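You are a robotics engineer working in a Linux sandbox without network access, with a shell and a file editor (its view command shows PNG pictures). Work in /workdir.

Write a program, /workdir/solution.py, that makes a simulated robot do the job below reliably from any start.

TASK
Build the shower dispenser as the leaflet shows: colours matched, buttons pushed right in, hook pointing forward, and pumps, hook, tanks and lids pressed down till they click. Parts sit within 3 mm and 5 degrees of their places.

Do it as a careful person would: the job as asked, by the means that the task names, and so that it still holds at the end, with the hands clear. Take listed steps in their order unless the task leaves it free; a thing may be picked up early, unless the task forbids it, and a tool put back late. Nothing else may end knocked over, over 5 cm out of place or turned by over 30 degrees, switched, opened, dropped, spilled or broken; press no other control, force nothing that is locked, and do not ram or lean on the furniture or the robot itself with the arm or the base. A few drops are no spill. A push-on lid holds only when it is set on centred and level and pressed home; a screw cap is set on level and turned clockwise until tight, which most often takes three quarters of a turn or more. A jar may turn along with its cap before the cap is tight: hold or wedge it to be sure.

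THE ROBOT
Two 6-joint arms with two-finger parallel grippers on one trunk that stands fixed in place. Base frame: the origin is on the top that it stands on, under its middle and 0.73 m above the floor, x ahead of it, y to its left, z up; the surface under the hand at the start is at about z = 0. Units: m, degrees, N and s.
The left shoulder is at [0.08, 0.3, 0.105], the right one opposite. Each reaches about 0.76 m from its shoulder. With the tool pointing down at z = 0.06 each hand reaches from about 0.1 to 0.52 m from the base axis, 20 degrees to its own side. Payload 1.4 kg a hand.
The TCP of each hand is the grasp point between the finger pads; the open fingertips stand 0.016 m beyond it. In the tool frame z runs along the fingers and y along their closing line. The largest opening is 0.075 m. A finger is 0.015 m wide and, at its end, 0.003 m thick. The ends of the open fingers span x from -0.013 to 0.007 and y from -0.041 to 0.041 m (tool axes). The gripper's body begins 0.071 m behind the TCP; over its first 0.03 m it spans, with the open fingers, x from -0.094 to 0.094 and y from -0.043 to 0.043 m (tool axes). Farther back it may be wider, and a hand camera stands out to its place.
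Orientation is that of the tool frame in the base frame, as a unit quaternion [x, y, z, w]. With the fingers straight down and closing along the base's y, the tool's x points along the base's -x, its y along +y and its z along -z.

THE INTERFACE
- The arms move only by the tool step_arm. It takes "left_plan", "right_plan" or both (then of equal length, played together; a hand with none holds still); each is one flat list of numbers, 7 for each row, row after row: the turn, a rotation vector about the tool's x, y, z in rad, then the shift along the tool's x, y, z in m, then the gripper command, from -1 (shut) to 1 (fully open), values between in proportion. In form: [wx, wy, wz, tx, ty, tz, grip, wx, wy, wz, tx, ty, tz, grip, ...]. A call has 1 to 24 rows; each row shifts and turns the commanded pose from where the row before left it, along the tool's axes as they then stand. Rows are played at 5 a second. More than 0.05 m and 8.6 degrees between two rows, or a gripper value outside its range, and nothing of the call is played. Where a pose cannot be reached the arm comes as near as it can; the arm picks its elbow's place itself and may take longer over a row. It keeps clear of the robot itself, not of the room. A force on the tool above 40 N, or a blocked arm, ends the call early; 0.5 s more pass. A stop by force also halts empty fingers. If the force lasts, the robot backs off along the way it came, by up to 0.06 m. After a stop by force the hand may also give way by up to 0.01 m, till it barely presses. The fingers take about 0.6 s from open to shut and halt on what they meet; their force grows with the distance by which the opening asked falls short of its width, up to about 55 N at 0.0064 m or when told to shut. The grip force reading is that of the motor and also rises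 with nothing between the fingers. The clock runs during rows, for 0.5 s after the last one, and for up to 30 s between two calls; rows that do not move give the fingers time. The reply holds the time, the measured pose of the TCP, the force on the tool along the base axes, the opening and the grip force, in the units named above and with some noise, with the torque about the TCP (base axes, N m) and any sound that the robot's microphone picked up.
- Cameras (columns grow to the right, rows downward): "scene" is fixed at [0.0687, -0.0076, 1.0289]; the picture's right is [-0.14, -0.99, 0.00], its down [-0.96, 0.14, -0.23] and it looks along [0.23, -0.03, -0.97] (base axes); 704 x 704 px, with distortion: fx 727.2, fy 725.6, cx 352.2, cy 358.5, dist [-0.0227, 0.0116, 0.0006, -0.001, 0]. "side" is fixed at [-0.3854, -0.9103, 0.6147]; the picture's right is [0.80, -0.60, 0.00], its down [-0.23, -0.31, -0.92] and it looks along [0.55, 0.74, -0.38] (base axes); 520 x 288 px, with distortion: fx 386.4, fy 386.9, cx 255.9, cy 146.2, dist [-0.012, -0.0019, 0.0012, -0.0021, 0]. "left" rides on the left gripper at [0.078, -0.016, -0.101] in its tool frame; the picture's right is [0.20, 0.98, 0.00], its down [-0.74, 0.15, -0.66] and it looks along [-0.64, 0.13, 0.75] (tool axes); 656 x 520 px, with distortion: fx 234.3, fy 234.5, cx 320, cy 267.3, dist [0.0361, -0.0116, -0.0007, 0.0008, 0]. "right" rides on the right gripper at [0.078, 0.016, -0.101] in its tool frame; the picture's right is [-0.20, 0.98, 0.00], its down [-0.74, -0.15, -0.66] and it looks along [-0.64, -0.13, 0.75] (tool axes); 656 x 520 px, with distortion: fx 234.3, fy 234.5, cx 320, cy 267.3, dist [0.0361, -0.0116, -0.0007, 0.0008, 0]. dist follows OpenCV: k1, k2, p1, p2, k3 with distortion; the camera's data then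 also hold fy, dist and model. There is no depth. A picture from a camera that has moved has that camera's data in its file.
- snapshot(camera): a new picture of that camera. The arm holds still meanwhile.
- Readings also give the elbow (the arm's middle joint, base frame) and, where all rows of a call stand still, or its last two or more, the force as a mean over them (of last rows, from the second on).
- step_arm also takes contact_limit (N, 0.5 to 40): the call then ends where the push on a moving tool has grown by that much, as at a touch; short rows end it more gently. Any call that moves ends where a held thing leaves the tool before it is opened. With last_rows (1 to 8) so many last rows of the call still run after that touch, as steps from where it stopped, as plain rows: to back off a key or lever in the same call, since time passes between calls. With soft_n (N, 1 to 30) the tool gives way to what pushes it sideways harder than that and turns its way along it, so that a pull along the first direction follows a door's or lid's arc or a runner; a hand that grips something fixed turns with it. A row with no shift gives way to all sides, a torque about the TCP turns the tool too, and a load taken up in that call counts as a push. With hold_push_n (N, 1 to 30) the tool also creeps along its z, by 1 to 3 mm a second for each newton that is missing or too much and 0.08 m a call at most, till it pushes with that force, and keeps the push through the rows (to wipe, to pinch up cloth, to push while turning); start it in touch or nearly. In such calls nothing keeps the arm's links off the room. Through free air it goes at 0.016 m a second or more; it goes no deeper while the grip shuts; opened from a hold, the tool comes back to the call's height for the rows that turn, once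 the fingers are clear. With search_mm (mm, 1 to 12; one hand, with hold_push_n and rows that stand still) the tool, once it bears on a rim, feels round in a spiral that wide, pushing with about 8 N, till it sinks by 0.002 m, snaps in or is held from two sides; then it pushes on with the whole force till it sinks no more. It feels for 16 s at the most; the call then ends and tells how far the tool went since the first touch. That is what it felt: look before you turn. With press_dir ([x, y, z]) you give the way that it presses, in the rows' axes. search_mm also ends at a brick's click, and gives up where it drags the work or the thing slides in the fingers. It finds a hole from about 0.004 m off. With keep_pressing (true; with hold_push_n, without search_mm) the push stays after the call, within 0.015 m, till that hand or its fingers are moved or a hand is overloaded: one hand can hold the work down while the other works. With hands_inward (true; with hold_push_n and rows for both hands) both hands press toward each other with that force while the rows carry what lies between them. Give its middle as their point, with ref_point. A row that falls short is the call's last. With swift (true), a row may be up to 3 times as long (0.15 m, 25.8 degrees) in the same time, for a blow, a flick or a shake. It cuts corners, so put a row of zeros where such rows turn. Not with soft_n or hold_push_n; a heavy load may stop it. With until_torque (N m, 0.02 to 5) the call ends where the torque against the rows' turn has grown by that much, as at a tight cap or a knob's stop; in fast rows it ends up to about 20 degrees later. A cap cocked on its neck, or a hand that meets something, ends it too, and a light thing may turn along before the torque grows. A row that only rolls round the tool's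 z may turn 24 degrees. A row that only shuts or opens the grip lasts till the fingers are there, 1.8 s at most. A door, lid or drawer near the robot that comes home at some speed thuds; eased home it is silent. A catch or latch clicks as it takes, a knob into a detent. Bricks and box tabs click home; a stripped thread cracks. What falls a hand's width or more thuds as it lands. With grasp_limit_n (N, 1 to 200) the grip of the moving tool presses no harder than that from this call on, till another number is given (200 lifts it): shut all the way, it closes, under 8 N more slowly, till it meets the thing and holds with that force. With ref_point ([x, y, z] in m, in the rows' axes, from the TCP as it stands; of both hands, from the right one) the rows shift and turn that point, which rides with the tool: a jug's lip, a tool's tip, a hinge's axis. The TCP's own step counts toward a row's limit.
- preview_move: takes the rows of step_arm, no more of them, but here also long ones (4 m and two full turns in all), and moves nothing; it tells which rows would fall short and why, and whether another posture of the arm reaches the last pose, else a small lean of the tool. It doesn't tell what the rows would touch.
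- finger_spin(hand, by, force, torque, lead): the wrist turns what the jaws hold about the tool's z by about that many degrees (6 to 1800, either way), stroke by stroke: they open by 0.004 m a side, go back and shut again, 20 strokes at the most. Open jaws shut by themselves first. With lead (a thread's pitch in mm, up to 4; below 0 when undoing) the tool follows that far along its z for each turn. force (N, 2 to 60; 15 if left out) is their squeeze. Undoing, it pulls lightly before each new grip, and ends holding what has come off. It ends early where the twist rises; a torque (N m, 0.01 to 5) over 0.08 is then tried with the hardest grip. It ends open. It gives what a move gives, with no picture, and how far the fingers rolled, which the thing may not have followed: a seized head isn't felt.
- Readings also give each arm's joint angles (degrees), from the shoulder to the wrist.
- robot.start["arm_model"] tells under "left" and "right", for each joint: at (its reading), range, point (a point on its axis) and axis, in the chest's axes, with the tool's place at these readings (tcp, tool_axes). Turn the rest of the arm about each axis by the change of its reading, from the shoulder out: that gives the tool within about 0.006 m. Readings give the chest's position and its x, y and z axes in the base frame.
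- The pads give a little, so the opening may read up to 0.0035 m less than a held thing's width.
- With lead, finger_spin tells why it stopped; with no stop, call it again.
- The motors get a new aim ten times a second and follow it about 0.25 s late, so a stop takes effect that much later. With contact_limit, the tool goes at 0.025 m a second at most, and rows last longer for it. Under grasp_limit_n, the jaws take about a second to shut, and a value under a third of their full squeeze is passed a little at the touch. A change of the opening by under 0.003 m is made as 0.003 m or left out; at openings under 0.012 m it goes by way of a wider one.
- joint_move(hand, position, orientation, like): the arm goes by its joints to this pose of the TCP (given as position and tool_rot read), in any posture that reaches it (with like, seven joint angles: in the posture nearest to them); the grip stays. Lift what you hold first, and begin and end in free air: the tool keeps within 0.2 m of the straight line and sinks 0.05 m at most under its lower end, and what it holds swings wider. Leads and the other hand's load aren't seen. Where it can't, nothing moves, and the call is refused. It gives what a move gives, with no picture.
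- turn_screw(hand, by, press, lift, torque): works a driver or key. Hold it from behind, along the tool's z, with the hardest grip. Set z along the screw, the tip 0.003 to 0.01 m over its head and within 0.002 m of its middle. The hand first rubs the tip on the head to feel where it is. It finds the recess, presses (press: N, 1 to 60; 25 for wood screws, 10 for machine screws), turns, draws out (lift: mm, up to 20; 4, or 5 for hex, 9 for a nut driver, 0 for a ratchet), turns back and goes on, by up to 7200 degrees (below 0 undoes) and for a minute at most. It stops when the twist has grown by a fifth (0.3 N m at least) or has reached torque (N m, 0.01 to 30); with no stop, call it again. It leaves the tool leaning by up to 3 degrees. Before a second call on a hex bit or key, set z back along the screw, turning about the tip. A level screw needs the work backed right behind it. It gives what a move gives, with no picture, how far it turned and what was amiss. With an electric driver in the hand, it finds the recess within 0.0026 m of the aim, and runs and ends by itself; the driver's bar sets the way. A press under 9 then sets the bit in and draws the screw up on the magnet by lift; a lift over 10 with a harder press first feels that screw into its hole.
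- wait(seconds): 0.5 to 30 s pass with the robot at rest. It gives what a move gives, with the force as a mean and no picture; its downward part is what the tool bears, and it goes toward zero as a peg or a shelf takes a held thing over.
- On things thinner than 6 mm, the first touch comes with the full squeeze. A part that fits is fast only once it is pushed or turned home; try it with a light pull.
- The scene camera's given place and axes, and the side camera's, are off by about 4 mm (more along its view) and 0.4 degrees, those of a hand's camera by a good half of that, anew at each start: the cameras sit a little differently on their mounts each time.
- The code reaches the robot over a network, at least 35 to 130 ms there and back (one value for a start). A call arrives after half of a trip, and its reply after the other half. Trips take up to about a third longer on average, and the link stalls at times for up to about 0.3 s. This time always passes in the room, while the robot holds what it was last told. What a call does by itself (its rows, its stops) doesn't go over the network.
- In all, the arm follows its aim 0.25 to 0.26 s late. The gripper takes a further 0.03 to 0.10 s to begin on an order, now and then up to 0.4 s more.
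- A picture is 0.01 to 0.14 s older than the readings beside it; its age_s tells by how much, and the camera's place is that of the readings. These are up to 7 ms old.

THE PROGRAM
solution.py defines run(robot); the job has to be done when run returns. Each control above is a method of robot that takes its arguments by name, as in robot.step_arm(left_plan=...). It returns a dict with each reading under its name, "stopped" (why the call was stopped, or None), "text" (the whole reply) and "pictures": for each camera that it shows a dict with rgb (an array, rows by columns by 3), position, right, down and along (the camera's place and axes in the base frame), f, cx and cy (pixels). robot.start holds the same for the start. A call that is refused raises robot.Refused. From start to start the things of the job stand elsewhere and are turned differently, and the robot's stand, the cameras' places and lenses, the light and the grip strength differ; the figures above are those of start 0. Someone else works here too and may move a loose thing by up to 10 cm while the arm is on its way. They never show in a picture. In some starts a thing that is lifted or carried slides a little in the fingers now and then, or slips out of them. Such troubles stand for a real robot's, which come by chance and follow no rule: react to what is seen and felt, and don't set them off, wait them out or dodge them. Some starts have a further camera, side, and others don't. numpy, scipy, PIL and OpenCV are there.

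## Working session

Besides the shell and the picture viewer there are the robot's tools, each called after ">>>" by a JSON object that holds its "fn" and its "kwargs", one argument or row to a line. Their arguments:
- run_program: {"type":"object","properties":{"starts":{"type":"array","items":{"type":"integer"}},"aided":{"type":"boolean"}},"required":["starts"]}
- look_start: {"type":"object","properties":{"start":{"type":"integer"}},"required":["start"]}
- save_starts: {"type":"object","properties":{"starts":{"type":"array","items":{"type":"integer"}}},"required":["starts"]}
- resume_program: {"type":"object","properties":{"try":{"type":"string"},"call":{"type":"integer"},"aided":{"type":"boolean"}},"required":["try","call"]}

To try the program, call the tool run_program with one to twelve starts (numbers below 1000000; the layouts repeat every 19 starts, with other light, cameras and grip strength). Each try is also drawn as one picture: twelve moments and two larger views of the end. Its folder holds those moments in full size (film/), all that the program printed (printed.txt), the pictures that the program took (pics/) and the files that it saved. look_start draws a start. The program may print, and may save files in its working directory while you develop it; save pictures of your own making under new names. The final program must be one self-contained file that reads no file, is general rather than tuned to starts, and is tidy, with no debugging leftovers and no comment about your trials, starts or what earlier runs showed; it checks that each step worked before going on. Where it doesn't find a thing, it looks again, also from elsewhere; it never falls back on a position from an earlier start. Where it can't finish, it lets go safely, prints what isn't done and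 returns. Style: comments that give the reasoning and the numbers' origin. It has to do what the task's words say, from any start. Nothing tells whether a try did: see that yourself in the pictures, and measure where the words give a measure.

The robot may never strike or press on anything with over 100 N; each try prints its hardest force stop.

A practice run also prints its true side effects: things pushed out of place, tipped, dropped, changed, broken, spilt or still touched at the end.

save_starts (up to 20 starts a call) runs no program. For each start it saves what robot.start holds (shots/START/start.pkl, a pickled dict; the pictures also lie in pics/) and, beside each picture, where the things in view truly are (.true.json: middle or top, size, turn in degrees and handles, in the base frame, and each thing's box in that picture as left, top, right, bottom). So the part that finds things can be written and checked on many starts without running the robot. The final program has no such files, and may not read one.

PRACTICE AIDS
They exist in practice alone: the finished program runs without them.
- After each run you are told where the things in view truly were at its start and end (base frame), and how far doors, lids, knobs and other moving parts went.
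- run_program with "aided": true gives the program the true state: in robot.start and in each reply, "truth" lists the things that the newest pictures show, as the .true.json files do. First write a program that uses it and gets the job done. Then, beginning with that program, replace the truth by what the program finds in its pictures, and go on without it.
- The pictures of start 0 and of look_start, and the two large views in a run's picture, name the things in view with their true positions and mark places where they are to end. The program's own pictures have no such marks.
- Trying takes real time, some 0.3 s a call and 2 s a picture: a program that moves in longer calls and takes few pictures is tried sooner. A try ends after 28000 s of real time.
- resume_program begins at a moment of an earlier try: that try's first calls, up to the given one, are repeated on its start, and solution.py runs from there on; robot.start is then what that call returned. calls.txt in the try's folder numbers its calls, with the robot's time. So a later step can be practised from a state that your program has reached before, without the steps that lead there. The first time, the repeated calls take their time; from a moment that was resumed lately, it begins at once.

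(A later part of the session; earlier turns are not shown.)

```bash
cd /workdir; cat src/g_arm.py; ls runs/035_start1146 runs/035_start1146/film; cat dev/tr.sh; grep -l "leant" runs/*/printed.txt
```

```text
# --------------------------------------------------------------------------
# Driving an arm whose joints have friction and whose readings are off.
# --------------------------------------------------------------------------

READY = np.array([0, -10, 75, 75, 0, 0]) * DEG
PLAY = np.array([0.25, 0.6, 0.5, 0.6, 0.55, 0.38]) * DEG  # friction stops a joint so far short
BACKLASH = np.array([0.17, 0, 0, 0, 0, 0]) * DEG          # the base trails its motor by this
# What the readings may be off by: each joint, the base's place, and each joint
# once more for the part that changes with the posture.
ERRORS = np.r_[np.array([2, 2, 2, 3, 3, 4]) * DEG, np.array([9, 9, 3]) * MM, np.full(6, 0.25 * DEG)]
SQUEEZE = 60  # N; in a lighter grip the parts swivel at a touch
UPPER_ARM_BOXES = [box([-46, -46, -30], [46, 46, 0]), box([-34, -28, 0], [34, 28, 264])]


class Trouble(Exception):
    """A step went wrong: the job looks again and plans anew."""


class Arm:
    """Joint angles q are those of the readings; poses are true ones, in the bench's frame."""

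    def __init__(self, robot, hand):
        self.robot, self.hand = robot, hand
        self.stand = np.array([0.06, 0.3 * SIDE[hand], 0.105])
        self.parked = READY + [100 * DEG * SIDE[hand], 0, 0, 0, 0, 0]
        self.clicks = self.pops = 0      # of catches, heard as they took and as they let go
        self.shunned = np.zeros((0, 6))  # postures that it failed to reach
        self.take(robot.start)
        self.mount = inverse(forward(self.stand, self.q)) @ given_pose(robot.start["pictures"][hand])
        self.errors, self.doubt, self.seen_at = np.zeros(15), np.diag(ERRORS ** 2), self.q
        self.aim, self.wanted = self.q.copy(), self.q.copy()  # as commanded, and as meant
        self.way, self.play, self.sag = np.zeros(6), PLAY.copy(), np.zeros(6)
        self.opening, self.neighbour = FULL_GAP, []  # the latter: boxes round the other arm, parked
        # What it holds, how wide that is, the tool's pose in that part's frame, and where it took it.
        self.part = self.width = self.grasp = self.taken_at = None
        self.unseen = self.landings = 0  # looks in a row that missed that part; tries to set it down

    # ----- Where it is

    def take(self, reply):
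        def read(name):
            return reply[f"{self.hand}_{name}"]
        turn = Rotation.from_quat(read("tool_rot")).as_matrix()
        self.q = solve(self.stand, rigid(turn, read("position")))
        self.gap, self.force = read("finger_gap"), np.array(read("wrist_force"))
        heard = reply["text"].partition("heard:")[2]
        self.clicks += "snap" in heard or "click" in heard
        self.pops += "pop" in heard

    @property
    def base(self):
        return self.stand + self.errors[6:9]

    @property
    def offset(self):
        return self.errors[:6] + self.errors[9:]

    def tool(self):
        return forward(self.base, self.q + self.offset - BACKLASH * self.way)

    def solve(self, poses):
        return solve(self.base, poses) - self.offset

    def is_parked(self):
        return abs(self.wanted - self.parked).max() < DEG

    def load(self):
        """The balls of what it holds, in the tool frame."""
        if self.part is None:
            return NO_LOAD
        balls = self.part.kind.balls
        return np.c_[carry(inverse(self.grasp), balls[:, :3]), balls[:, 3]]

    def gaps(self, q, gap, boxes, load=NO_LOAD):
        """Between the arm, with a load, and each box; last, its own upper arm."""
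        load = np.vstack([load, [*self.mount[:3, 3], CAMERA_RADIUS]])
        points, radii = arm_balls(self.base, q + self.offset, gap, load)
        front = len(HAND_BALLS) + len(load)
        upper = links(self.base, q + self.offset)[0]
        own = box_gaps(carry(inverse(upper), points[..., :front, :]), radii[:front], UPPER_ARM_BOXES)
        return np.concatenate([box_gaps(points, radii, boxes), own.min(-1, keepdims=True)], -1)

    def outline(self, q):
        """Boxes round this arm, for the other one to keep clear of."""
        upper, fore, _, tool = links(self.base, q + self.offset)
        return [box([-50, -50, -40], [50, 50, 310], upper), box([-50, -50, 0], [50, 50, 330], fore),
                box([-100, -60, -210], [100, 60, 20], tool)]

    # ----- Learning its errors (a Kalman filter)

    def slopes(self):
        """The tool's twist for a change of each error."""
        joints = jacobian(self.q + self.offset)
        return np.hstack([joints, np.vstack([np.zeros((3, 3)), self.tool()[:3, :3].T]), joints])

    def uncertainty(self):
        """Of the tool's pose. What was learnt of another posture fades within some 25 degrees."""
        keep = np.r_[np.ones(9), np.full(6, np.exp(-length(self.q - self.seen_at) / (25 * DEG)))]
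        self.errors, self.seen_at = self.errors * keep, self.q
        self.doubt = self.doubt * np.outer(keep, keep) + np.diag((1 - keep ** 2) * ERRORS ** 2)
        return np.sqrt(np.diag(self.slopes() @ self.doubt @ self.slopes().T))

    def learn(self, tool, weight):
        """Take in where a picture puts the tool."""
        # Edge samples err alike, so the fit is half as sure as it reckons.
        noise = 4 * np.linalg.inv(weight + np.diag(spread(20, 100) ** -2.0)) + np.diag(spread(0.03, 0.1) ** 2)
        before = self.errors
        for _ in range(3):
            slopes = self.slopes()
            gain = self.doubt @ slopes.T @ np.linalg.inv(slopes @ self.doubt @ slopes.T + noise)
            miss = untwist(inverse(self.tool()) @ tool) + slopes @ (self.errors - before)
            self.errors = before + gain @ miss
        self.doubt = self.doubt - gain @ slopes @ self.doubt

    # ----- Moving

    def send(self, aims, **options):
        """Play commanded joint angles as rows."""
        chain = [self.aim]
        for aim in aims:  # rows may be 0.05 m and 8.6 degrees long
            far, turn = apart(forward(self.stand, chain[-1]), forward(self.stand, aim))
            chain += list(np.linspace(chain[-1], aim, int(max(far / 0.046, turn / (8 * DEG))) + 2)[1:])
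        poses = forward(self.stand, chain)
        rows = np.c_[untwist(inverse(poses[:-1]) @ poses[1:]),
                     np.full(len(chain) - 1, 2 * self.opening / FULL_GAP - 1)]
        for first in range(0, len(rows), 24):
            plan = {f"{self.hand}_plan": rows[first:first + 24].ravel().tolist()}
            reply = self.robot.step_arm(**plan, **options)
            self.take(reply)
            self.aim = chain[min(first + 24, len(rows))]
            if reply["stopped"] or "out of reach" in reply["text"]:
                self.give_up(f"was stopped ({reply['stopped'] or 'out of reach'})")

    def give_up(self, why):
        """Aim where the arm stands. Rows are relative, so only joint_move can make sure of that."""
        if "left the tool" not in why:
            self.shunned = np.vstack([self.shunned, self.wanted])
        self.aim, self.wanted, self.sag = self.q.copy(), self.q.copy(), np.zeros(6)
        pose = forward(self.stand, self.q)
        with contextlib.suppress(self.robot.Refused):
            self.take(self.robot.joint_move(hand=self.hand, position=pose[:3, 3].tolist(),
                                            orientation=Rotation.from_matrix(pose[:3, :3]).as_quat().tolist()))
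        raise Trouble(f"the {self.hand} arm {why}")

    def follow(self, path):
        """Lead each joint by its play, the way it is going, so that it keeps to the path."""
        aims = []
        for q in list(path) + [path[-1]]:
            self.way = np.clip(self.way + (q - self.wanted) / (0.15 * DEG), -1, 1)
            self.wanted = q
            aims.append(q + self.sag + self.way * (self.play + BACKLASH))
        self.send(aims)

    def shortfall(self):
        """Of each joint after a move through free air, from which its play is learnt."""
        miss = self.wanted + BACKLASH * self.way - self.q
        far, turn = apart(*forward(self.stand, [self.q, self.q + miss + self.sag]))
        if far > 18 * MM or turn > 4 * DEG:
            self.give_up("is held up")
        self.play = np.clip(self.play + 0.12 * miss * self.way, PLAY / 2, PLAY * 2.5)
        return miss

    def travel(self, waypoints):
        """Straight in the joints, halting at each corner, as the arm lags by a row or more."""
        path, self.sag = [], np.zeros(6)
        for a, b in zip([self.wanted, *waypoints], waypoints):
            poses = forward(self.stand, np.linspace(a, b, 11))
            far, turn = apart(poses[:-1], poses[1:])
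            count = int(10 * max(far.max() / 0.03, turn.max() / (6.5 * DEG))) + 3
            share = np.linspace(0, 1, count + 1)[1:, None]
            path += list(a + (b - a) * (share + share ** 2 * (3 - 2 * share)) / 2) + [b]
        self.follow(path)
        self.shortfall()

    def aimed(self):
        return forward(self.base, self.wanted + self.offset)

    def line(self, start, goal, step):
        """Joint angles along a straight move of the tool."""
        six = untwist(inverse(start) @ goal)
        count = int(max(length(six[3:]) / step, length(six[:3]) / (3 * DEG))) + 1
        path = self.solve(start @ twist(np.linspace(0, 1, count + 1)[:, None] * six))
        if limit_gap(path).min() < -1.5 * DEG:
            raise Trouble(f"the {self.hand} arm cannot reach along a straight move")
        return path

    def nose_in(self, goal, step):
        """Go straight toward a pose, as far as things let the tool."""
        self.follow(self.line(self.aimed(), goal, step)[1:])

    def glide(self, goal, step=8 * MM):
        """Go straight to a pose through free air, where friction leaves the tool 1 cm short at most."""
        self.nose_in(goal, step)
        if apart(self.tool(), goal)[0] > 15 * MM:
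            self.give_up("is held up")

    def aside(self, goal, axis, point):
        """By how much a point of the tool is beside its place, seen along an axis."""
        return across((carry(self.tool(), point[None]) - carry(goal, point[None]))[0], axis)

    def settle(self, goal, back, axis, point, within):
        """Come to a pose from `back` of it, again and again until a point is well in line.

        A joint at rest sticks and then jumps, so small corrections fail. A run-up that
        takes every joint the same way each time ends within some 0.7 mm, and can be aimed.
        """
        for tries in range(8):
            path = self.line(shift(back) @ goal, goal, 5 * MM)
            last = path[-1] - path[-2]
            way = np.where(abs(last) > 0.1 * DEG, np.sign(last), np.where(self.way < 0, -1, 1))
            lazy = abs(path[-1] - path[0]) < 0.7 * DEG
            start = np.where(lazy, path[-1] - 0.7 * DEG * way, path[0])
            lead_in = self.line(self.aimed(), shift(back) @ goal, 8 * MM)
            self.follow([*lead_in[1:-1], start, start, *np.where(lazy, path[-1], path)])
            self.sag += self.shortfall() / (1.5 + tries / 2)
            if self.aside(goal, axis, point) < within * (1 + tries / 8):
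                break

    def bear(self, goal, way, point, force):
        """Push with a point of the tool, from as far as it has got on its line to a goal.

        A command set deeper would bend the soft wrist and push sideways. Leading each
        joint by its share of the load keeps the tool straight and the force true.
        Returns how far beyond the goal the tool has got.
        """
        def beyond():
            return (self.tool()[:3, 3] - goal[:3, 3]) @ way

        self.wanted = self.line(self.aimed(), shift(way * (beyond() + MM)) @ goal, 1)[-1]
        lead = leads(self.wanted + self.offset, point, force)
        aim = self.wanted + self.sag + lead * min(1, MOST_LEAD / abs(lead).max())
        self.send([*np.linspace(self.aim, aim, 4)[1:], aim, aim])
        return beyond()

    def ease(self):
        """Take the push off where the tool stands."""
        self.wanted, self.sag = self.q.copy(), np.zeros(6)
        self.send(np.linspace(self.aim, self.wanted, 4)[1:])

    def set_fingers(self, gap):
        """With a limit, even one above their full force, the fingers shut gently."""
        self.opening = np.clip(gap, 0, FULL_GAP)
        self.send([self.aim] * (5 if gap else 8), grasp_limit_n=SQUEEZE)
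runs/035_start1146:
calls.txt
film
film.png
log.pkl
log1.pkl
log2.pkl
log3.pkl
pics
printed.txt
solution.py
st
trace.txt

runs/035_start1146/film:
00_0s.png
01_85s.png
02_150s.png
03_285s.png
04_545s.png
05_803s.png
06_920s.png
07_1103s.png
08_1347s.png
09_1554s.png
10_1710s.png
11_1817s.png
#!/bin/bash
# tr.sh RUN [from] [to] : compact trace
awk -v a=${2:-0} -v b=${3:-99999} '{if ($1 ~ /^[0-9]+$/) n=$1} n+0>=a && n+0<=b' /workdir/runs/$1/trace.txt | grep -v "TEXT head pan" | grep -v "reg .* True" | grep -v "review .* lost \[\] missing \[\]" | sed -E 's/^ *([0-9]+) +[0-9.]+ /\1 /; s/ +/ /g; s/\[ /[/g; s/ \]/]/g; s/\. / /g; s/\.\]/]/g; s/ [0-9.]+s / /; s/ [0-9.]+s$//' | cut -c1-220
```

```bash
cd /workdir; cat src/i_job.py
```

```text
# --------------------------------------------------------------------------
# The job.
# --------------------------------------------------------------------------

SURE = 0.5   # the body scores 0.6 to 0.9 where it is truly found,
HELD = 0.37  # and a part in the fingers 0.4 or more
WORKSPACE = ([-140, -120, 0], [150, 130, 100])  # nothing is laid aside before or behind the body
ALOFT = [box([100, -900, 0], [900, 900, 125])]  # kept clear while tall parts may stand anywhere


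class Job:
    def __init__(self, robot):
        self.robot, self.bench, self.rng = robot, Bench(), np.random.default_rng(0)
        self.arms = [Arm(robot, hand) for hand in SIDE]
        for arm, other in zip(self.arms, self.arms[::-1]):
            arm.neighbour = other.outline(other.parked)
        self.scene = given_pose(robot.start["pictures"]["scene"])
        self.searches = self.setbacks = 0

    # ----- Getting about

    def boxes(self, arm):
        """All that an arm keeps clear of on its way."""
        others = [one for other in self.arms if other is not arm for one in other.outline(other.q)]
        return self.bench.obstacles() + self.bench.suspected() + others

    def move(self, arm, goal, extra=()):
        boxes, load = self.boxes(arm) + list(extra), arm.load()
        for growth in (0.12, 0.12, 0.12, 0.06, 0.03, 0.015):  # it may have to leave by a narrow gap
            way = route(arm.wanted, goal, lambda q: arm.gaps(q, arm.opening, boxes, load), growth, self.rng)
            if way is not None:
                return arm.travel(way[1:])
        arm.shunned = np.vstack([arm.shunned, goal])
        raise Trouble(f"the {arm.hand} arm finds no free way")

    def clear_start(self):
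        """The fingers may start round the top of a standing tank: first straight up."""
        for arm in self.arms:
            lifts = arm.solve(shift(np.arange(0, 0.05, 0.005)[:, None] * Z) @ arm.tool())
            arm.follow(lifts[limit_gap(lifts) >= min(limit_gap(arm.q), DEG) - 1e-6])
            arm.travel([READY, arm.parked])

    def viewpoints(self, arm, target, count, extra=()):
        """Postures, unlike each other, that show a point to the hand's camera from 15 to 28 cm."""
        draws = self.rng.normal(size=(8000, 7))
        along = unit(draws[:, :3] * [0.6, 0.6, 0.2] + [0.4, 0, -1])
        right = unit(np.cross(along, draws[:, 3:6]))
        eye = target - along * self.rng.uniform(0.15, 0.28, (len(draws), 1))
        # The fingers fill the picture's lower half, so the point is put above the middle.
        cameras = rigid(np.stack([right, np.cross(along, right), along], -1), eye) @ about(X, -0.3 + 0.08 * draws[:, 6])
        q = arm.solve(cameras @ inverse(arm.mount))
        in_sight = box_gaps(np.linspace(eye, target, 20, axis=1), 0, self.bench.fixtures()).min(-1) > 0
        q = q[in_sight & (limit_gap(q) > 8 * DEG)]
        q = q[arm.gaps(q, FULL_GAP, self.boxes(arm) + list(extra)).min(-1) > 0.03]
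        if not len(q):
            return []
        chosen = [q[length(q - np.median(q, 0)).argmin()]]
        while len(chosen) < count:
            chosen.append(q[length((q[:, None] - chosen) * LEVER).min(1).argmax()])
        return chosen

    # ----- Looking

    def picture(self, camera):
        return self.robot.snapshot(camera=camera)["pictures"][camera]

    @staticmethod
    def hold_view(arm, view, tool):
        """Put a hand's view at a pose of its tool, with the fingers and their load in the way."""
        view.pose, view.solids = tool @ arm.mount, placed(finger_shape(arm.gap), tool)
        if arm.part is not None:
            view.solids += placed(arm.part.shape, tool @ inverse(arm.grasp), 3 * MM)

    def register(self, arm, view):
        """Correct what is known of an arm's errors by the bench in its camera's view."""
        sigma, best = arm.uncertainty(), None
        near = np.clip(1.5 * sigma, spread(0.5, 2), spread(1.5, 6))  # how far one fit reaches
        lost = (sigma > near).any()
        for attempt in range(40 if lost else 6):
            errors = self.rng.multivariate_normal(np.zeros(15), arm.doubt) * min(attempt / 4, 1)
            tool = arm.tool() @ twist(arm.slopes() @ errors + near * self.rng.normal(size=6) * (attempt > 0))
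            self.hold_view(arm, view, tool)
            found = self.bench.locate(view, near, tool)
            if found.count > (40 if lost else 12) and (best is None or found.merit > best[0].merit):
                best = found, self.bench.body @ inverse(found.pose) @ tool
            if best is not None and best[0].score > SURE + 0.15:
                break
        # Seen from low down, the body's shaded front scores 0.4. That will do where little is in doubt.
        good = best is not None and best[0].score > (SURE if lost or best[0].count < 60 else 0.37)
        if good:
            self.hold_view(arm, view, best[1])
            found = self.bench.locate(view, spread(0.5, 2), best[1])
            arm.learn(self.bench.body @ inverse(found.pose) @ best[1], found.weight)
        self.hold_view(arm, view, arm.tool())
        return good

    def look(self, arm, doubtful=False):
        view = View(self.picture(arm.hand), arm.mount)
        self.register(arm, view)
        if arm.part is not None:
            self.find_in_hand(arm, view, doubtful)
        return view

    def find_in_hand(self, arm, view, doubtful):
        """Between flat pads a part can only slide, and turn about the closing line."""
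        tool, solids, chrome = arm.tool(), self.bench.solids(), arm.part.shape.chrome
        view.solids = placed(finger_shape(arm.gap), tool)
        # Glare may wash a face's colour out, and chrome shows only faint steps in brightness.
        view.blind = np.maximum(view.blind, 0.8 if chrome else 0.6)
        guess, pads = tool @ inverse(arm.grasp), tool @ shift(PAD * Z)

        def near(pose, degrees, millimetres):
            sigma = spread([0.6, degrees, 0.6], [millimetres, 0.4, millimetres])
            return fit([view], arm.part.shape, pose, sigma, pads, solids)

        def lead(one):
            """The farther a part would have slipped, the better it must fit there."""
            far, turn = apart(inverse(guess) @ pads, inverse(one.pose) @ pads)
            slip = far / MM + turn / DEG
            need = (0.13 if chrome else 0.04) + 0.001 * slip + 0.004 * min(slip, 30) * (not doubtful)
            return min(one.score - best.score, (one.merit - best.merit) / best.count) - need

        def slipped(degrees, spots):
            return pads @ about(Y, degrees * DEG) @ shift(-spots * [1, 0, 1]) @ inverse(pads) @ guess

        best = near(guess, 0.15 if chrome else 1.3, 1.2)  # mirror images would turn chrome by 2 degrees a look
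        # It may have been taken askew, or have slipped; but the few edges of a hidden part fit anything.
        in_sight = best.count > 0.6 * len(view.edges(arm.part.shape, guess)[0])
        if in_sight:
            angles = np.arange(-45, 46, 5) if doubtful or best.score < SURE + 0.05 else np.arange(-12, 13, 3)
            starts = list(slipped(angles, self.rng.normal(size=(len(angles), 3)) * 4 * MM))
            # It may even have swung right down, with the pads on any spot of it. Chrome fits too readily for that.
            if best.score < SURE + 0.05 and not chrome:
                spots = carry(inverse(pads) @ guess, self.rng.uniform(-1, 1, (400, 3)) * arm.part.kind.half)
                starts += sweep(view, arm.part.shape, slipped(np.linspace(-120, 120, 400), spots),
                                (15 * MM, 15 * MM), solids, pads[:3, [0, 2]].T)[:25]
            rough = sorted((near(one, 4, 5) for one in starts), key=lead)
            found = max((near(one.pose, 3, 2.5) for one in rough[-4:]), key=lead)
            if found.score > SURE and lead(found) > 0:
                best = found
        self.debug = best  #DEV
        if best.score > HELD:
            arm.grasp, arm.unseen = inverse(best.pose) @ tool, 0
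        else:
            arm.unseen += in_sight
        self.hold_view(arm, view, tool)

    def calibrate(self, arm):
        """Find the camera's place by the fingers, then the arm's errors by the body."""
        # Until then the hand may be 3 cm off, so it stays above the tallest part.
        mount, fingers, good = arm.mount, [], 0
        for q in self.viewpoints(arm, self.bench.body[:3, 3] + (DECK + 1) * MM * Z, 8, ALOFT):
            self.move(arm, q, ALOFT)
            picture = self.picture(arm.hand)
            fingers.append(View(picture, mount))
            found = fit(fingers, finger_shape(arm.gap), np.eye(4), spread(0.25, [1.7, 1.7, 3]), mount)
            arm.mount = inverse(found.pose) @ mount
            good += self.register(arm, View(picture, mount))
            if good == 4:
                return self.move(arm, arm.parked, ALOFT)
        raise Trouble(f"the {arm.hand} camera does not find the dispenser body")

    def scene_view(self):
        view = View(self.picture("scene"), self.scene)
        for arm in self.arms:
            for pose, half in arm.outline(arm.q):  # an elbow may be 2 cm from where it is read
                view.foreign |= view.outline(box_corners(pose, half + 20 * MM))
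        return view

    def find_bench(self):
        view = self.scene_view()
        if not self.bench.find_body(view):
            raise Trouble("the dispenser body is not to be seen")
        # The body, standing level on the table, fixes the frame that all else is measured in.
        found = self.bench.locate(view, spread(0.5, [5, 5, 8]), view.pose)
        self.scene = view.pose = self.bench.body @ inverse(found.pose) @ view.pose
        self.bench.find_surroundings(view)

    def park(self, but=None):
        for arm in self.arms:
            if arm is not but and not arm.is_parked():
                self.move(arm, arm.parked)

    def survey(self):
        self.park()
        view = self.scene_view()
        self.bench.follow_body(view)
        self.bench.review(view, False)
        return view

    def look_at(self, spot, number=1, extra=()):
        """The view from one of a spot's viewpoints, with the nearer hand that has any."""
        for arm in sorted(self.arms, key=lambda arm: length(arm.stand - spot)):
            self.park(but=arm)
            for q in self.viewpoints(arm, spot, number, extra)[-1:]:
                self.move(arm, q, extra)
                if arm.opening < FULL_GAP:
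                    arm.set_fingers(FULL_GAP)
                yield self.look(arm)
                return

    def search(self, wanted):
        """Seek parts with the hands' cameras, each time from other sides."""
        bench, scene = self.bench, self.survey()
        self.searches += 1
        # One that has been handled may have dropped into its seat, or beside it.
        for part in (part for part in wanted if part.handled and part.pose is None):
            for seat in bench.seats(part):
                face = seat[:3, 3] - 1.1 * seat[:3, :3] @ part.kind.nose
                for view in self.look_at(face, self.searches, ALOFT):
                    found = bench.in_seat(view, part, seat)
                    if found.score - bench.mistrust(part, seat) > 0.35 and found.count > 12:
                        part.seen_in(seat, found.pose)
            if part.pose is None:
                bench.on_top(scene, part)
        # The board is gone over in ten fields, first those that the scene camera sees least of.
        fields = carry(bench.board, np.mgrid[-80:66:145, -300:301:150, 25:26].reshape(3, -1).T * MM)
        around = np.mgrid[-70:71:14, -70:71:14, 0:1].reshape(3, -1).T * MM
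        for field in sorted(fields, key=lambda field: scene.sees(field + around, bench.solids()).mean()):
            if any(part.pose is None for part in wanted):
                for view in self.look_at(field, self.searches, ALOFT):
                    bench.review(view, True)

    def lose(self, part, why):
        if part.pose is not None:
            self.bench.ghosts.append((part.kind.name, part.pose[:3, 3]))
        part.pose = part.seat = None
        raise Trouble(f"the {part.name} {why}")

    # ----- Taking and putting

    def hover(self, arm, station, tool, load=NO_LOAD):
        """A pose over another in which the arm has room to come and go."""
        poses = shift((station.clear(tool) + np.arange(0, 0.1, 0.01)[:, None]) * station.out) @ tool
        q = arm.solve(poses)
        within = np.minimum.accumulate(limit_gap(q)) > 2 * DEG
        within[0] = True
        room = arm.gaps(q[within], arm.opening, station.boxes, load).min(-1)
        return poses[np.minimum(room, 20 * MM).argmax()]

    @staticmethod
    @contextlib.contextmanager
    def way_out(arm, *poses):
        """At close quarters, trouble first takes the hand back by these poses."""
        try:
            yield
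        except Trouble:
            with contextlib.suppress(Trouble):
                arm.ease()
                if arm.part is None and arm.opening == 0 and arm.gap > 3 * MM:
                    arm.set_fingers(arm.gap + OPENING)
            for pose in poses:
                with contextlib.suppress(Trouble):
                    arm.glide(pose, 5 * MM)
            raise

    def fetch(self, plan):
        """Bring a hand over the part, look again, and plan again until the hand is in place."""
        part, arm = plan.part, None
        for _ in range(5):
            cost, chosen, tool, number, here = plan.pick(near=arm)
            if not np.isfinite(cost):
                raise Trouble(f"there is no way to take the {part.name}")
            width, off = part.kind.widths[number], inverse(chosen.tool()) @ tool
            if chosen is arm and across(off[:3, 3], arm.tool()[2, :3]) < 15 * MM \
                    and length(untwist(off)[:3]) < 15 * DEG:
                break
            arm = chosen
            self.park(but=arm)
            arm.opening = here.opening(arm, tool, width)
            self.move(arm, arm.solve(self.hover(arm, here, tool)))
            if part in self.bench.review(self.look(arm), True):
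                self.lose(part, "is not where it was")
        else:
            raise Trouble(f"the {part.name} looks different each time")

        arm.opening = here.opening(arm, tool, width)
        with self.way_out(arm, shift(here.clear(tool) * Z) @ tool):
            arm.settle(shift((here.clear(tool) - 15 * MM) * Z) @ tool, 15 * MM * Z, Z, PAD * Z, 1.3 * MM)
            arm.glide(tool, 6 * MM)
            miss = untwist(inverse(tool) @ arm.tool())
            arm.set_fingers(0)
            if not -5 * MM < arm.gap - width < 3 * MM:
                raise Trouble(f"the fingers did not close on the {part.name}")
            if part.kind is BUTTON and width > 30 * MM:  # the pads give by 0.7 mm
                felt = (36 if arm.gap < 36.3 * MM else 38) * MM
                part.pose = part.pose @ turns(4)[int(abs(felt - width) > MM)]
                part.bias, width = 1, felt
            # The pads centre and square the part, so only the rest of the miss stays.
< truncated lines 292-371 >
...arm.grasp, nose):
                    part.seat, part.presses, part.felt = station.seat, 0, 0
                    self.let_go(arm, station)
                    if arm.clicks > clicks and kind is not BUTTON:
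                        part.arrive()
                    return
                arm.glide(shift(out * clearance) @ goal @ arm.grasp, 4 * MM)
            raise Trouble(f"the {part.name} does not go into its seat")

    def sink(self, arm, station, goal, nose):
        """Go in with a few newtons. Tells whether the part is deep enough to stay."""
        def short():
            end = carry(arm.tool() @ inverse(arm.grasp), kind.nose[None]) - carry(station.pose, kind.nose[None])
            return end[0] @ station.out

        kind = arm.part.kind
        arm.nose_in(goal, 2.5 * MM)
        for force in (4, 7, 10) if kind is LID else (4, 7):  # a lid is a tight fit from the start
            # A button that has caught at the mouth would wedge there and lift the light body.
            if short() > 2 * MM and (kind is not BUTTON or short() < station.depth - 6 * MM):
                arm.bear(goal, -station.out, nose, force * slanted(-station.out))
        arm.ease()
        self.check_hold(arm, arm.grasp)
        beside = arm.aside(station.pose @ arm.grasp, station.out, carry(inverse(arm.grasp), kind.nose[None])[0])
        return station.depth - short() > kind.stays and beside < kind.slack + 2.5 * MM

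    def check_hold(self, arm, grasp):
        """Look. The room at a seat was reckoned for a grasp, and does not allow for another."""
        self.look(arm)
        far, turn = apart(grasp, arm.grasp)
        if far > 6 * MM or turn > 9 * DEG or arm.unseen > 1:
            raise Trouble(f"the {arm.part.name} has shifted in the fingers")

    # ----- Pressing home

    def measure(self, part, view):
        """By how much a part stands proud of its seat."""
        found = self.bench.in_seat(view, part, part.seat)
        self.debug = found  #DEV
        if found.score > 0.3:
            part.seen_in(part.seat, found.pose)
        elif found.count > 12 and part.kind is not HOOK:  # that one is too faint to be sure of
            self.lose(part, "is not in its seat")
        if part.seat is None:
            raise Trouble(f"the {part.name} has toppled in its seat")
        return (part.seat[:3, 3] - part.pose[:3, 3]) @ part.seat[:3, :3] @ part.kind.way

    def best_push(self, part):
        """An arm that is out already is worth something."""
        return min((Push(arm, part.kind, part.seat, self.bench.obstacles(part)) for arm in self.arms),
                   key=lambda push: push.cost + 0.5 * push.arm.is_parked())

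    def come_to_push(self, part):
        """Bring a hand before a part in its seat. Returns the push, and how proud the part stands."""
        push = self.best_push(part)
        if not np.isfinite(push.cost):
            raise Trouble(f"there is no room to press the {part.name}")
        arm = push.arm
        self.park(but=arm)
        arm.opening = push.gap + 5 * MM * (push.gap > 0)
        self.move(arm, arm.solve(push.before(push.rise)))
        return push, max(self.measure(part, self.look(arm)), 0)

    def press(self, part):
        """Look how a part sits, and push it in harder step by step until it clicks."""
        push, proud = self.come_to_push(part)
        arm, slides = push.arm, part.kind is BUTTON
        # A button has no catch: it is home if it is seen there after a push. The camera
        # errs by about 1 mm, so the more pushes there were, the more is put down to that.
        if slides and part.presses and proud < min(1 + part.presses / 2, 2.8) * MM:
            return part.arrive()
        # The task allows 5 degrees, and the push may turn a tank by 2 more.
        # A lid that tilts as much has an edge on the rim, and would only jam.
        tilt = between(part.seat[:3, 2], part.pose[:3, 2]) if part.kind is LID else 0
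        crooked = max(tilt, 0 if part.presses else abs(part.askew())) > 3.2 * DEG and part.attempts < 8
        caught = part.kind in (TANK, LID) and part.presses > 1 and part.felt > 3.5 * MM
        if crooked or caught:
            part.seat = None
            return self.convey(Plan(self.bench, self.arms, part, keep_free=[]))
        if not slides and part.presses > 2 and max(proud, part.felt) < 2.8 * MM:
            print(f"The {part.name} is down, but no click was heard.")
            return part.arrive()
        part.presses += 1
        # The robot stops at a reading of 40 N, to which some 46 N are commanded.
        forces = LIGHT * np.linspace(0.6, min(part.presses, 3), 2) if slides else (10, 18, 25, 31, 37, 43, 49)
        clicks = arm.clicks
        try:
            with self.way_out(arm, push.before(push.rise)):
                arm.settle(push.before(push.rise - 18 * MM if push.width else proud + 5 * MM),
                           -15 * MM * push.way, push.way, push.point, 1.2 * MM)
                if push.width:
                    arm.glide(push.before(proud), 5 * MM)
                    arm.set_fingers(0)
                    if arm.gap < push.width - 6 * MM:
                        self.lose(part, "is not felt in its seat")
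                arm.nose_in(push.tool, 3 * MM)
                for force in forces:
                    if arm.clicks == clicks or part.jolted:  # then the click may be of the part beneath
                        beyond = arm.bear(push.tool, push.way, push.point, force * slanted(push.way))
                        part.felt = -beyond if force == forces[0] else part.felt
                        if beyond > (6 + force / 4) * MM:  # the arm flexes by 0.12 mm for each newton
                            self.lose(part, "is not felt in its seat")
                arm.ease()
                if push.width:
                    arm.set_fingers(push.gap)
                arm.glide(push.before(push.rise), 6 * MM)
            if part.kind is TANK:
                self.measure(part, self.look(arm))
        finally:
            if arm.clicks > clicks and part.seat is not None and not slides:
                part.arrive()

    def right_body(self, force):
        """Slide the body's front off its jig's lip, by pushes on the middle button."""
        push, proud = self.come_to_push(self.bench.of(BUTTON)[COLOURS.index("pink")])
        arm = push.arm
        with self.way_out(arm, push.before(push.rise)):
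            arm.settle(push.before(proud + 5 * MM), -15 * MM * push.way, push.way, push.point, 1.2 * MM)
            arm.nose_in(push.tool, 3 * MM)
            for _ in range(4):  # each takes it 2 to 4 mm on, and the lip is 10 mm wide
                arm.bear(push.tool, push.way, push.point, force * slanted(push.way))
            arm.ease()
            arm.glide(push.before(push.rise), 6 * MM)

    def inspect(self):
        """The work may have jolted the body or a button, as nothing holds them in."""
        self.survey()
        for force in LIGHT * np.array([1, 1.5, 2]):
            if self.bench.body[2, 0] < -2 * DEG:  # with its front up on the lip it leans back by 6 degrees
                self.attempt(self.right_body, force)
                self.survey()
        for view in self.look_at(carry(self.bench.body, np.array([[-60, BAY["pink"], 50]]) * MM)[0]):
            for part in self.bench.of(BUTTON):
                part.home, part.presses = False, 0
                if self.measure(part, view) < 1.8 * MM:
                    part.arrive()

    # ----- The order of work

    def pursue(self, plan, cost):
        """Follow a plan; or first lay a neighbour aside or shove the part clear, if that comes cheaper."""
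        def offer(way, price, *action):
            """A way that has been tried and has not done it comes dearer each time."""
            choices.append((price + REGRASP * part.tried[way], way, *action))

        part, choices = plan.part, []
        offer("take", min(cost, 99), self.convey, plan)
        places = np.array([part.pose] + self.bench.seats(part))[:, :3, 3] * [1, 1, 0]
        keep_free = [box([-100, -100, 0], [100, 100, 100], shift(place)) for place in places]
        keep_free.append(box(*WORKSPACE, self.bench.board))
        barred = slice(1) if np.isfinite(plan.held).any() else slice(1, None)  # its own place, or its seats
        for other in self.bench.others(part) if choices[0][0] > 4 * REGRASP else ():
            distances = length(places - other.pose[:3, 3] * [1, 1, 0])
            if other.seat is None and distances.min() < 0.22:
                eased = Plan(self.bench, self.arms, part, plan.keep_free, other).pick()[0]
                if (distances[barred] < 0.12).any():  # it may be one of two that are in the way
                    eased = min(eased, 50 + 100 * distances[barred].min())
                if eased + REGRASP < cost:
                    aside = Plan(self.bench, self.arms, other, keep_free + other.boxes())
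                    offer(other, eased + REGRASP + aside.pick()[0], self.convey, aside)
        if min(choice[0] for choice in choices) > SHOVE + REGRASP:
            cost, *stroke = plan.shove()
            offer("shove", cost + SHOVE, self.shove, part, *stroke)
        _, way, action, *arguments = min(choices, key=lambda choice: choice[0])
        part.tried[way] += 1
        action(*arguments)

    def advance(self, waiting):
        """Bring one of the parts of the present step nearer to being home."""
        for part in waiting:
            if part.seat is not None:
                part.attempts += 1
                return self.press(part)
        self.survey()
        if any(part.pose is None for part in waiting):
            self.search(waiting)
            if any(part.seat is not None for part in waiting):
                return
        plans = [Plan(self.bench, self.arms, part) for part in waiting if part.pose is not None]
        if not plans:
            raise Trouble(f"the {waiting[0].name} is not to be found")
        # Between two others, the middle tank would have little room and be hard to see: it goes first.
        cost, plan = min(((plan.pick()[0], plan) for plan in plans),
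                         key=lambda one: one[0] + one[1].part.attempts - 4 * (one[1].part.name == "pink tank"))
        plan.part.attempts += 1
        if not np.isfinite(cost) and plan.part.attempts % 2:  # it may lie otherwise than it seems from afar
            views = self.look_at(plan.part.pose[:3, 3], plan.part.attempts // 2 + 1, ALOFT)
            if all(plan.part in self.bench.review(view, True) for view in views):
                self.lose(plan.part, "is not seen where it seemed to be")
            return
        self.pursue(plan, cost)

    def convey(self, plan):
        for _ in range(4):
            if self.deliver(plan, self.fetch(plan)) in plan.goals:
                break
            plan = Plan(self.bench, self.arms, plan.part, plan.keep_free)

    def make_way(self, part):
        """Lay a part aside if the tanks, once they stand, would bar the hands from it."""
        if part.pose is not None and part.seat is None:
            tanks = box([-20, -78, DECK], [35, 104, 170], self.bench.body)
            fixed = self.bench.obstacles(*(other for other in self.bench.parts if other.seat is None))
            now, later = (Station(part.kind, part.pose, fixed + more).costs(self.arms).min() for more in ([], [tanks]))
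            if later > min(now, SHOVE) + 2 * REGRASP:
                plan = Plan(self.bench, self.arms, part, [box(*WORKSPACE, self.bench.board)])
                self.pursue(plan, plan.pick()[0])

    def recover(self):
        """Empty the hands: what has slipped out is looked for anew, what is held is laid down."""
        for arm in self.arms:
            part = arm.part
            if part is not None and arm.gap < arm.width - 6 * MM:
                arm.part, part.held = None, False
            elif part is not None:
                self.bench.review(self.look(arm), True)
                self.deliver(Plan(self.bench, self.arms, part, keep_free=[]), arm)

    def heed_pops(self):
        """A pop does not tell which catch has let go, so all that can be got at are pressed again."""
        for arm in self.arms:
            for part in self.bench.uppermost() if arm.pops else ():
                part.home, part.jolted, part.presses = False, True, 0 if part.kind is BUTTON else 2
            arm.pops = 0

    def attempt(self, step, *arguments):
        """Tells whether a step went well. After many setbacks the job is given up."""
        try:
            self.recover()
            step(*arguments)
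            return True
        except Exception as trouble:  # also a refused call, or sums that fail on an odd picture
            self.report(trouble)
            self.setbacks += 1
            if self.setbacks > 30:
                raise Trouble("there were too many setbacks") from trouble
            return False

    def persist(self, step, *arguments):
        while not self.attempt(step, *arguments):
            pass

    def undone(self, steps=STEPS):
        self.heed_pops()
        return [part for kind in steps for part in self.bench.of(kind) if not part.home]

    def build(self, steps):
        """Work on the earliest of these steps that is not done."""
        while undone := self.undone(steps):
            waiting = [part for part in undone if part.kind is undone[0].kind]
            if min(part.attempts for part in waiting) > 24:
                raise Trouble(f"the {waiting[0].name} does not go home")
            self.attempt(self.advance, waiting)

    def begin(self):
        self.clear_start()
        self.persist(self.find_bench)
        for arm in self.arms:
            self.persist(self.calibrate, arm)
        self.attempt(self.search, self.bench.parts)  # what is not known cannot be steered clear of

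    def work(self):
        self.begin()
        self.build(STEPS[:STEPS.index(TANK)])
        for part in 3 * self.bench.parts:  # again, in case of a setback or a neighbour in the way
            self.attempt(self.make_way, part)
        self.build(STEPS)
        self.attempt(self.inspect)
        self.build(STEPS)

    def finish(self):
        """Lay down what is still held, take the hands clear, and tell how the work stands."""
        for step in (self.recover, self.recover, self.park, self.park) if self.bench.body is not None else ():
            with contextlib.suppress(Trouble, self.robot.Refused):
                step()
        undone = ", ".join(part.name for part in self.undone())
        print(f"Not done: {undone}." if undone else "All parts are in their places.")
        if self.bench.body is not self.bench.board:
            print("The body is not down in its jig.")

    def report(self, trouble):
        print(f"Setback: {trouble}.")


def run(robot):
    job = Job(robot)
    try:
        job.work()
    except Trouble as trouble:
        print(f"Stopped, as {trouble}.")
    finally:
        job.finish()
```

```bash
cd /workdir; grep -c "leant" runs/0{26,27,28,29,30,31,32,33,34,35}_*/trace.txt 2>/dev/null | grep -v ":0"; echo; grep -h "leant" runs/*/trace.txt | cut -c1-200 | head -20; echo; grep -l "leant" runs/*/calls.txt; awk '$1>=326 && $1<=336' runs/035_start1146/trace.txt | cut -c1-260; sed -n 326,338p runs/035_start1146/calls.txt | cut -c1-200; ls runs/035_start1146/st | head -50; cat dev/trace.py
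```

```text
runs/027_start1013/trace.txt:3
runs/035_start1146/trace.txt:5

 424 1018.6   TEXT the right forearm leant on something, up to 7 N
 425 1020.2   TEXT the right forearm leant on something, up to 5 N
 308  740.5   TEXT the left forearm leant on something, up to 10 N | stopped in row 4 (left hand): the arm was blocked; the commanded pose is now the measured one
 319  770.3   TEXT the left forearm leant on something, up to 21 N | stopped in row 6 (left hand): the arm was blocked (forearm on something outside); the commanded pose is now the measured one
 320  771.0   TEXT the left forearm leant on something, up to 6 N
 332  863.8   TEXT the left forearm leant on something, up to 22 N | stopped in row 6 (left hand): the arm was blocked (forearm on something outside); the commanded pose is now the measured one
 333  864.7   TEXT the left forearm leant on something, up to 5 N
 343  907.0   TEXT the left forearm leant on something, up to 14 N
 344  909.5   TEXT the left forearm leant on something, up to 15 N
 345  911.5   TEXT the left forearm leant on something, up to 15 N

 326  829.2   review False lost [] missing [] 0.4s
 326  829.2  pick green button [-105.  247.   23.] up[ 0. -0.  1.] cost 12.9 left lean 40 w38 2.1s true [-105.  246.   23.] tilt 0 yaw -176.0, est-true [-0.1  1.4  0. ]
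 326  829.2  unblock green button 12.9
 326  829.2  pick green button [-105.  247.   23.] up[ 0. -0.  1.] cost 12.9 left lean 40 w38 2.2s true [-105.  246.   23.] tilt 0 yaw -176.0, est-true [-0.1  1.4  0. ]
 326  829.2  pick green button [-105.  247.   23.] up[ 0. -0.  1.] cost 12.9 left lean 40 w38 1.9s true [-105.  246.   23.] tilt 0 yaw -176.0, est-true [-0.1  1.4  0. ]
 326  829.2  pick green button [-105.  247.   23.] up[ 0. -0.  1.] cost 12.5 left lean 40 w38 1.8s true [-105.  246.   23.] tilt 0 yaw -176.0, est-true [-0.1  1.4  0. ]
 326  829.2  pick green button [-105.  247.   23.] up[ 0. -0.  1.] cost 13.4 left lean 40 w38 1.9s true [-105.  246.   23.] tilt 0 yaw -176.0, est-true [-0.1  1.4  0. ]
 326  829.2  pick green button [-105.  247.   23.] up[ 0. -0.  1.] cost 12.9 left lean 40 w38 2.0s true [-105.  246.   23.] tilt 0 yaw -176.0, est-true [-0.1  1.4  0. ]
 326  829.2  pick green button [-105.  247.   23.] up[ 0. -0.  1.] cost 12.9 left lean 40 w38 1.9s true [-105.  246.   23.] tilt 0 yaw -176.0, est-true [-0.1  1.4  0. ]
 326  829.2  pick green button [-105.  247.   23.] up[ 0. -0.  1.] cost 12.9 left lean 40 w38 0.0s true [-105.  246.   23.] tilt 0 yaw -176.0, est-true [-0.1  1.4  0. ]
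 329  856.7   reg left True 0.75/105 x2 [ 0.26 -1.45 -0.08 -4.40 -1.68 -2.14] 0.2s
 329  856.7   review True lost [] missing [] 0.1s
 329  856.7  pick green button [-104.  246.   23.] up[ 0. -0.  1.] cost 12.4 left lean 40 w38 0.0s true [-105.  246.   23.] tilt 0 yaw -176.0, est-true [ 0.6 -0.1 -0.2]
 331  862.1   settle x2 0.9 [ 0.04 -0.00 -0.20  0.56 -0.58  0.40]
 332  863.8   TEXT the left forearm leant on something, up to 22 N | stopped in row 6 (left hand): the arm was blocked (forearm on something outside); the commanded pose is now the measured one
 333  864.7   TEXT the left forearm leant on something, up to 5 N
 335  867.9   glide [ 0.74 -0.5  -1.37] F [ 0.3  0.6 -2. ]
 335  867.9 TROUBLE the left arm was stopped (stopped in row 6 (left hand): the arm was blocked (forearm on something outside); the commanded pose is now the measured one) 
 335  867.9 ADVANCE ['green button']
326 829.4 s snapshot
327 855.9 s step_arm
328 856.7 s step_arm
329 857.0 s snapshot
330 859.6 s step_arm
331 862.1 s step_arm
332 863.8 s step_arm
333 864.7 s joint_move
334 865.9 s step_arm
335 867.9 s step_arm
336 873.4 s step_arm
337 874.2 s step_arm
338 874.4 s snapshot
look_102.pkl
look_107.pkl
look_110.pkl
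look_112.pkl
look_115.pkl
look_119.pkl
look_131.pkl
look_136.pkl
look_139.pkl
look_148.pkl
look_153.pkl
look_156.pkl
look_159.pkl
look_162.pkl
look_170.pkl
look_185.pkl
look_191.pkl
look_193.pkl
look_199.pkl
look_205.pkl
look_208.pkl
look_213.pkl
look_217.pkl
look_220.pkl
look_223.pkl
look_225.pkl
look_228.pkl
look_232.pkl
look_241.pkl
look_248.pkl
look_253.pkl
look_256.pkl
look_266.pkl
look_271.pkl
look_273.pkl
look_278.pkl
look_281.pkl
look_285.pkl
look_294.pkl
look_303.pkl
look_308.pkl
look_314.pkl
look_317.pkl
look_328.pkl
look_340.pkl
look_345.pkl
look_348.pkl
look_354.pkl
look_360.pkl
look_364.pkl
import os,pickle,time,traceback,functools
from rec import Rec
np.set_printoptions(suppress=True,linewidth=200,precision=2)
def sixs(v): return '['+' '.join('%5.2f'%a for a in np.r_[v[:3]/DEG,v[3:]/MM])+']'
_tr=[None,None]
def T(*a):
    r=_tr[1]; line=('%4d %6.1f '%(r.n,r.time) if r is not None else '')+' '.join(str(x) for x in a)
    if _tr[0] is None: print(line)
    else: _tr[0].write(line+'\n'); _tr[0].flush()
def wrap(cls,name,before=None,after=None):
    f=getattr(cls,name)
    @functools.wraps(f)
    def g(*a,**k):
        c=before(*a,**k) if before else None; t=time.process_time()
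        r=f(*a,**k)
        if after: after(r,c,time.process_time()-t,*a,**k)
        return r
    setattr(cls,name,g)
_loc=[]
wrap(Bench,'locate',after=lambda r,c,t,*a:_loc.append(r))
wrap(Job,'register',before=lambda s,arm,v:(_loc.clear(),arm.tool())[1],after=lambda r,c,t,s,arm,v:T('  reg',arm.hand,r,'%.2f/%d x%d'%(_loc[-1].score,_loc[-1].count,len(_loc)),sixs(untwist(inverse(c)@arm.tool())),'%.1fs'%t))
def true_of(p,P):
    """the true entry nearest to pose P, with its centre in the program's frame"""
    R=_tr[1]
    if R is None or not R.truth: return None
    nm={'pump':'pump unit','hook':'flannel hook'}.get(p.kind.name)
    c=[t for t in R.truth if t['name']==nm or (p.colour and t['name'].startswith(p.colour) and t['name'].endswith(p.kind.name))]
    B=[t for t in R.start['truth'] if t['name']=='dispenser body'][0]['centre']
    ctr=carry(inverse(_job[0].bench.board)@P,np.array([[-0.0125,0,0.0015]])*(p.kind is HOOK))[0]
    c=[(np.array(t['centre'])-[B[0],B[1],0],t) for t in c]
    if not c: return None
    x,t=min(c,key=lambda a:length(a[0]-ctr))
    return 'true %s tilt %s yaw %s, est-true %s'%(np.round(x/MM),t['tilt'],t['yaw'],np.round((ctr-x)/MM,1))
_job=[None]
def rel(P): return sixs(untwist(inverse(_job[0].bench.board)@P))
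def pstr(P): P=inverse(_job[0].bench.board)@P; return '%s up%s'%(np.round(P[:3,3]/MM),np.round(P[2,:3],2))
wrap(Job,'find_in_hand',before=lambda s,arm,v,f:arm.grasp,after=lambda r,c,t,s,arm,v,f:T('  hand %.2f/%d'%(s.debug.score,s.debug.count),sixs(untwist(shift(-PAD*Z)@inverse(arm.grasp)@c@shift(PAD*Z))),'gap %.1f'%(arm.gap/MM)))
wrap(Job,'look',after=lambda r,c,t,s,arm,*a,**k:arm.part is not None and T('   ',true_of(arm.part,arm.tool()@inverse(arm.grasp))))
wrap(Arm,'settle',before=lambda s,*a:_tr[1].n,after=lambda r,c,t,s,g,b,ax,p,w:T('  settle x%d'%(_tr[1].n-c),'%.1f'%(s.aside(g,ax,p)/MM),sixs(untwist(inverse(g)@s.tool()))))
wrap(Arm,'nose_in',after=lambda r,c,t,s,g,*a:T('  glide',(s.tool()[:3,3]-g[:3,3])/MM,'F',s.force))
wrap(Arm,'set_fingers',after=lambda r,c,t,s,g,**k:T('  fingers %.1f -> %.1f'%(g/MM,s.gap/MM),_tr[1].last[s.hand+'_grip_force']))
wrap(Plan,'pick',after=lambda r,c,t,s,*a,**k:T(' pick',s.part.name,pstr(s.part.pose),'cost %.1f'%r[0],r[1].hand,'lean %.0f'%(np.arccos(np.clip(-r[2][2,2],-1,1))/DEG),'w%.0f'%(s.kind.widths[r[3]]/MM),'%.1fs'%t,true_of(s.part,s.part.pose)))
wrap(Plan,'place',after=lambda r,c,t,s,arm:T(' place','SEAT%.0f'%(r.depth/MM) if r.seat is not None else 'stage',pstr(r.pose),'lean %.0f'%(np.arccos(np.clip(-(r.pose@arm.grasp)[2,2],-1,1))/DEG)))
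wrap(Bench,'review',after=lambda r,c,t,s,v,close:T('  review',close,'lost',[p.name for p in r],'missing',[p.name for p in s.parts if p.pose is None and not p.held],'%.1fs'%t))
def odd(r):
    return ' | '.join(l for l in r['text'].split('\n') if not l.startswith(('time','left_','right_','chest','left joints','right joints','truth','stops so far','head pan')))
wrap(Arm,'take',after=lambda r,c,t,s,rep:odd(rep) and _tr[1] is not None and T('  TEXT',odd(rep)[:400]))
def save_state(job,arm=None):
    R=job.robot; parts=job.bench.parts
    os.makedirs('st',exist_ok=True); st=dict(arm=None if arm is None else job.arms.index(arm),scene=job.scene,rng=job.rng,bench={k:v for k,v in vars(job.bench).items() if k not in('parts','debug')},
        parts=[{k:v for k,v in vars(p).items() if k not in('kind','shape','debug','tried')} for p in parts],
        arms=[{k:(parts.index(v) if k=='part' and v is not None else v) for k,v in vars(a).items() if k!='robot'} for a in job.arms],start=R.start.get('truth'))
    pickle.dump(st,open('st/%s_%d.pkl'%('state' if arm is None else 'look',R.n),'wb'))
def load_state(R,path):
    st=pickle.load(open(path,'rb')); job=Job.__new__(Job); job.robot=R; job.bench=Bench(); job.scene=st['scene']; job.rng=st['rng']; job.searches=job.setbacks=0
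    vars(job.bench).update(st['bench']); job.bench.board=st['bench'].get('board',job.bench.body)
    for p,d in zip(job.bench.parts,st['parts']): vars(p).update(d)
    job.arms=[]
    for d in st['arms']:
        a=Arm.__new__(Arm); a.pops=a.unseen=a.landings=0; vars(a).update(d); a.robot=R
        if a.part is not None: a.part=job.bench.parts[a.part]
        job.arms.append(a)
    for a,o in zip(job.arms,job.arms[::-1]): a.neighbour=o.outline(o.parked)
    R.start=dict(R.start,truth=st['start']); _job[0]=job; job.looker=None if st.get('arm') is None else job.arms[st['arm']]
    return job
wrap(Job,'look',before=lambda s,arm,*a,**k:save_state(s,arm))
wrap(Arm,'bear',after=lambda r,c,t,s,g,w,p,F:T('  bear %.0f'%length(F),(carry(s.tool(),p[None])-carry(g,p[None]))[0]/MM,'F',s.force,'lag %.1f'%(abs(s.aim-s.q).max()/DEG)))
wrap(Job,'measure',after=lambda r,c,t,s,p,v:T('  measure %.1f %.2f/%d'%(r/MM,s.debug.score,s.debug.count),sixs(untwist(inverse(p.seat)@p.pose)),true_of(p,p.pose)))
wrap(Job,'sink',before=lambda s,arm,st,*a:T(' gate',sixs(untwist(inverse(shift(st.out*(st.depth+3*MM))@a[0]@inverse(arm.grasp))@arm.tool()@inverse(arm.grasp)))),after=lambda r,c,t,s,arm,st,*a:T(' sink',r,((arm.tool()@inverse(arm.grasp))[:3,3]-st.pose[:3,3])/MM))
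wrap(Job,'best_push',after=lambda r,c,t,s,p:T(' push',p.name,r.arm.hand,'cost %.1f lean %.0f'%(r.cost,between(r.tool[:3,2],-Z)/DEG),'%.1fs'%t))
wrap(Job,'look_at',before=lambda s,spot,*a:T(' look_at',np.round(carry(inverse(s.bench.body),spot[None])[0]/MM)))
wrap(Job,'pursue',before=lambda s,plan,cost:cost+REGRASP*plan.part.tried['take']>6 and T(' unblock',plan.part.name,'%.1f'%cost))
wrap(Job,'shove',before=lambda s,p,arm,poses,by:T('SHOVE',p.name,pstr(p.pose),arm.hand,by/MM))
wrap(Bench,'on_top',after=lambda r,c,t,s,v,p:T(' on_top',p.name,p.pose is not None,s.debug and ('%.2f/%d %s'%(s.debug.score,s.debug.count,pstr(s.debug.pose)),true_of(p,s.debug.pose))))
wrap(Part,'arrive',after=lambda r,c,t,s:T('HOME',s.name,true_of(s,s.pose)))
wrap(Job,'report',before=lambda s,tr:T('TROUBLE',tr,'' if isinstance(tr,Trouble) else traceback.format_exc()))
wrap(Job,'advance',before=lambda s,w:(save_state(s),T('ADVANCE',[p.name for p in w])))
wrap(Bench,'follow_body',after=lambda r,c,t,s,v:(s.body is not s.board or s.debug[1].score>s.debug[0].score+0.04) and T('  BODY',s.body is not s.board,'%.2f %.2f'%(s.debug[0].score,s.debug[1].score),rel(s.debug[1].pose@shift(0.012*Z))))
```

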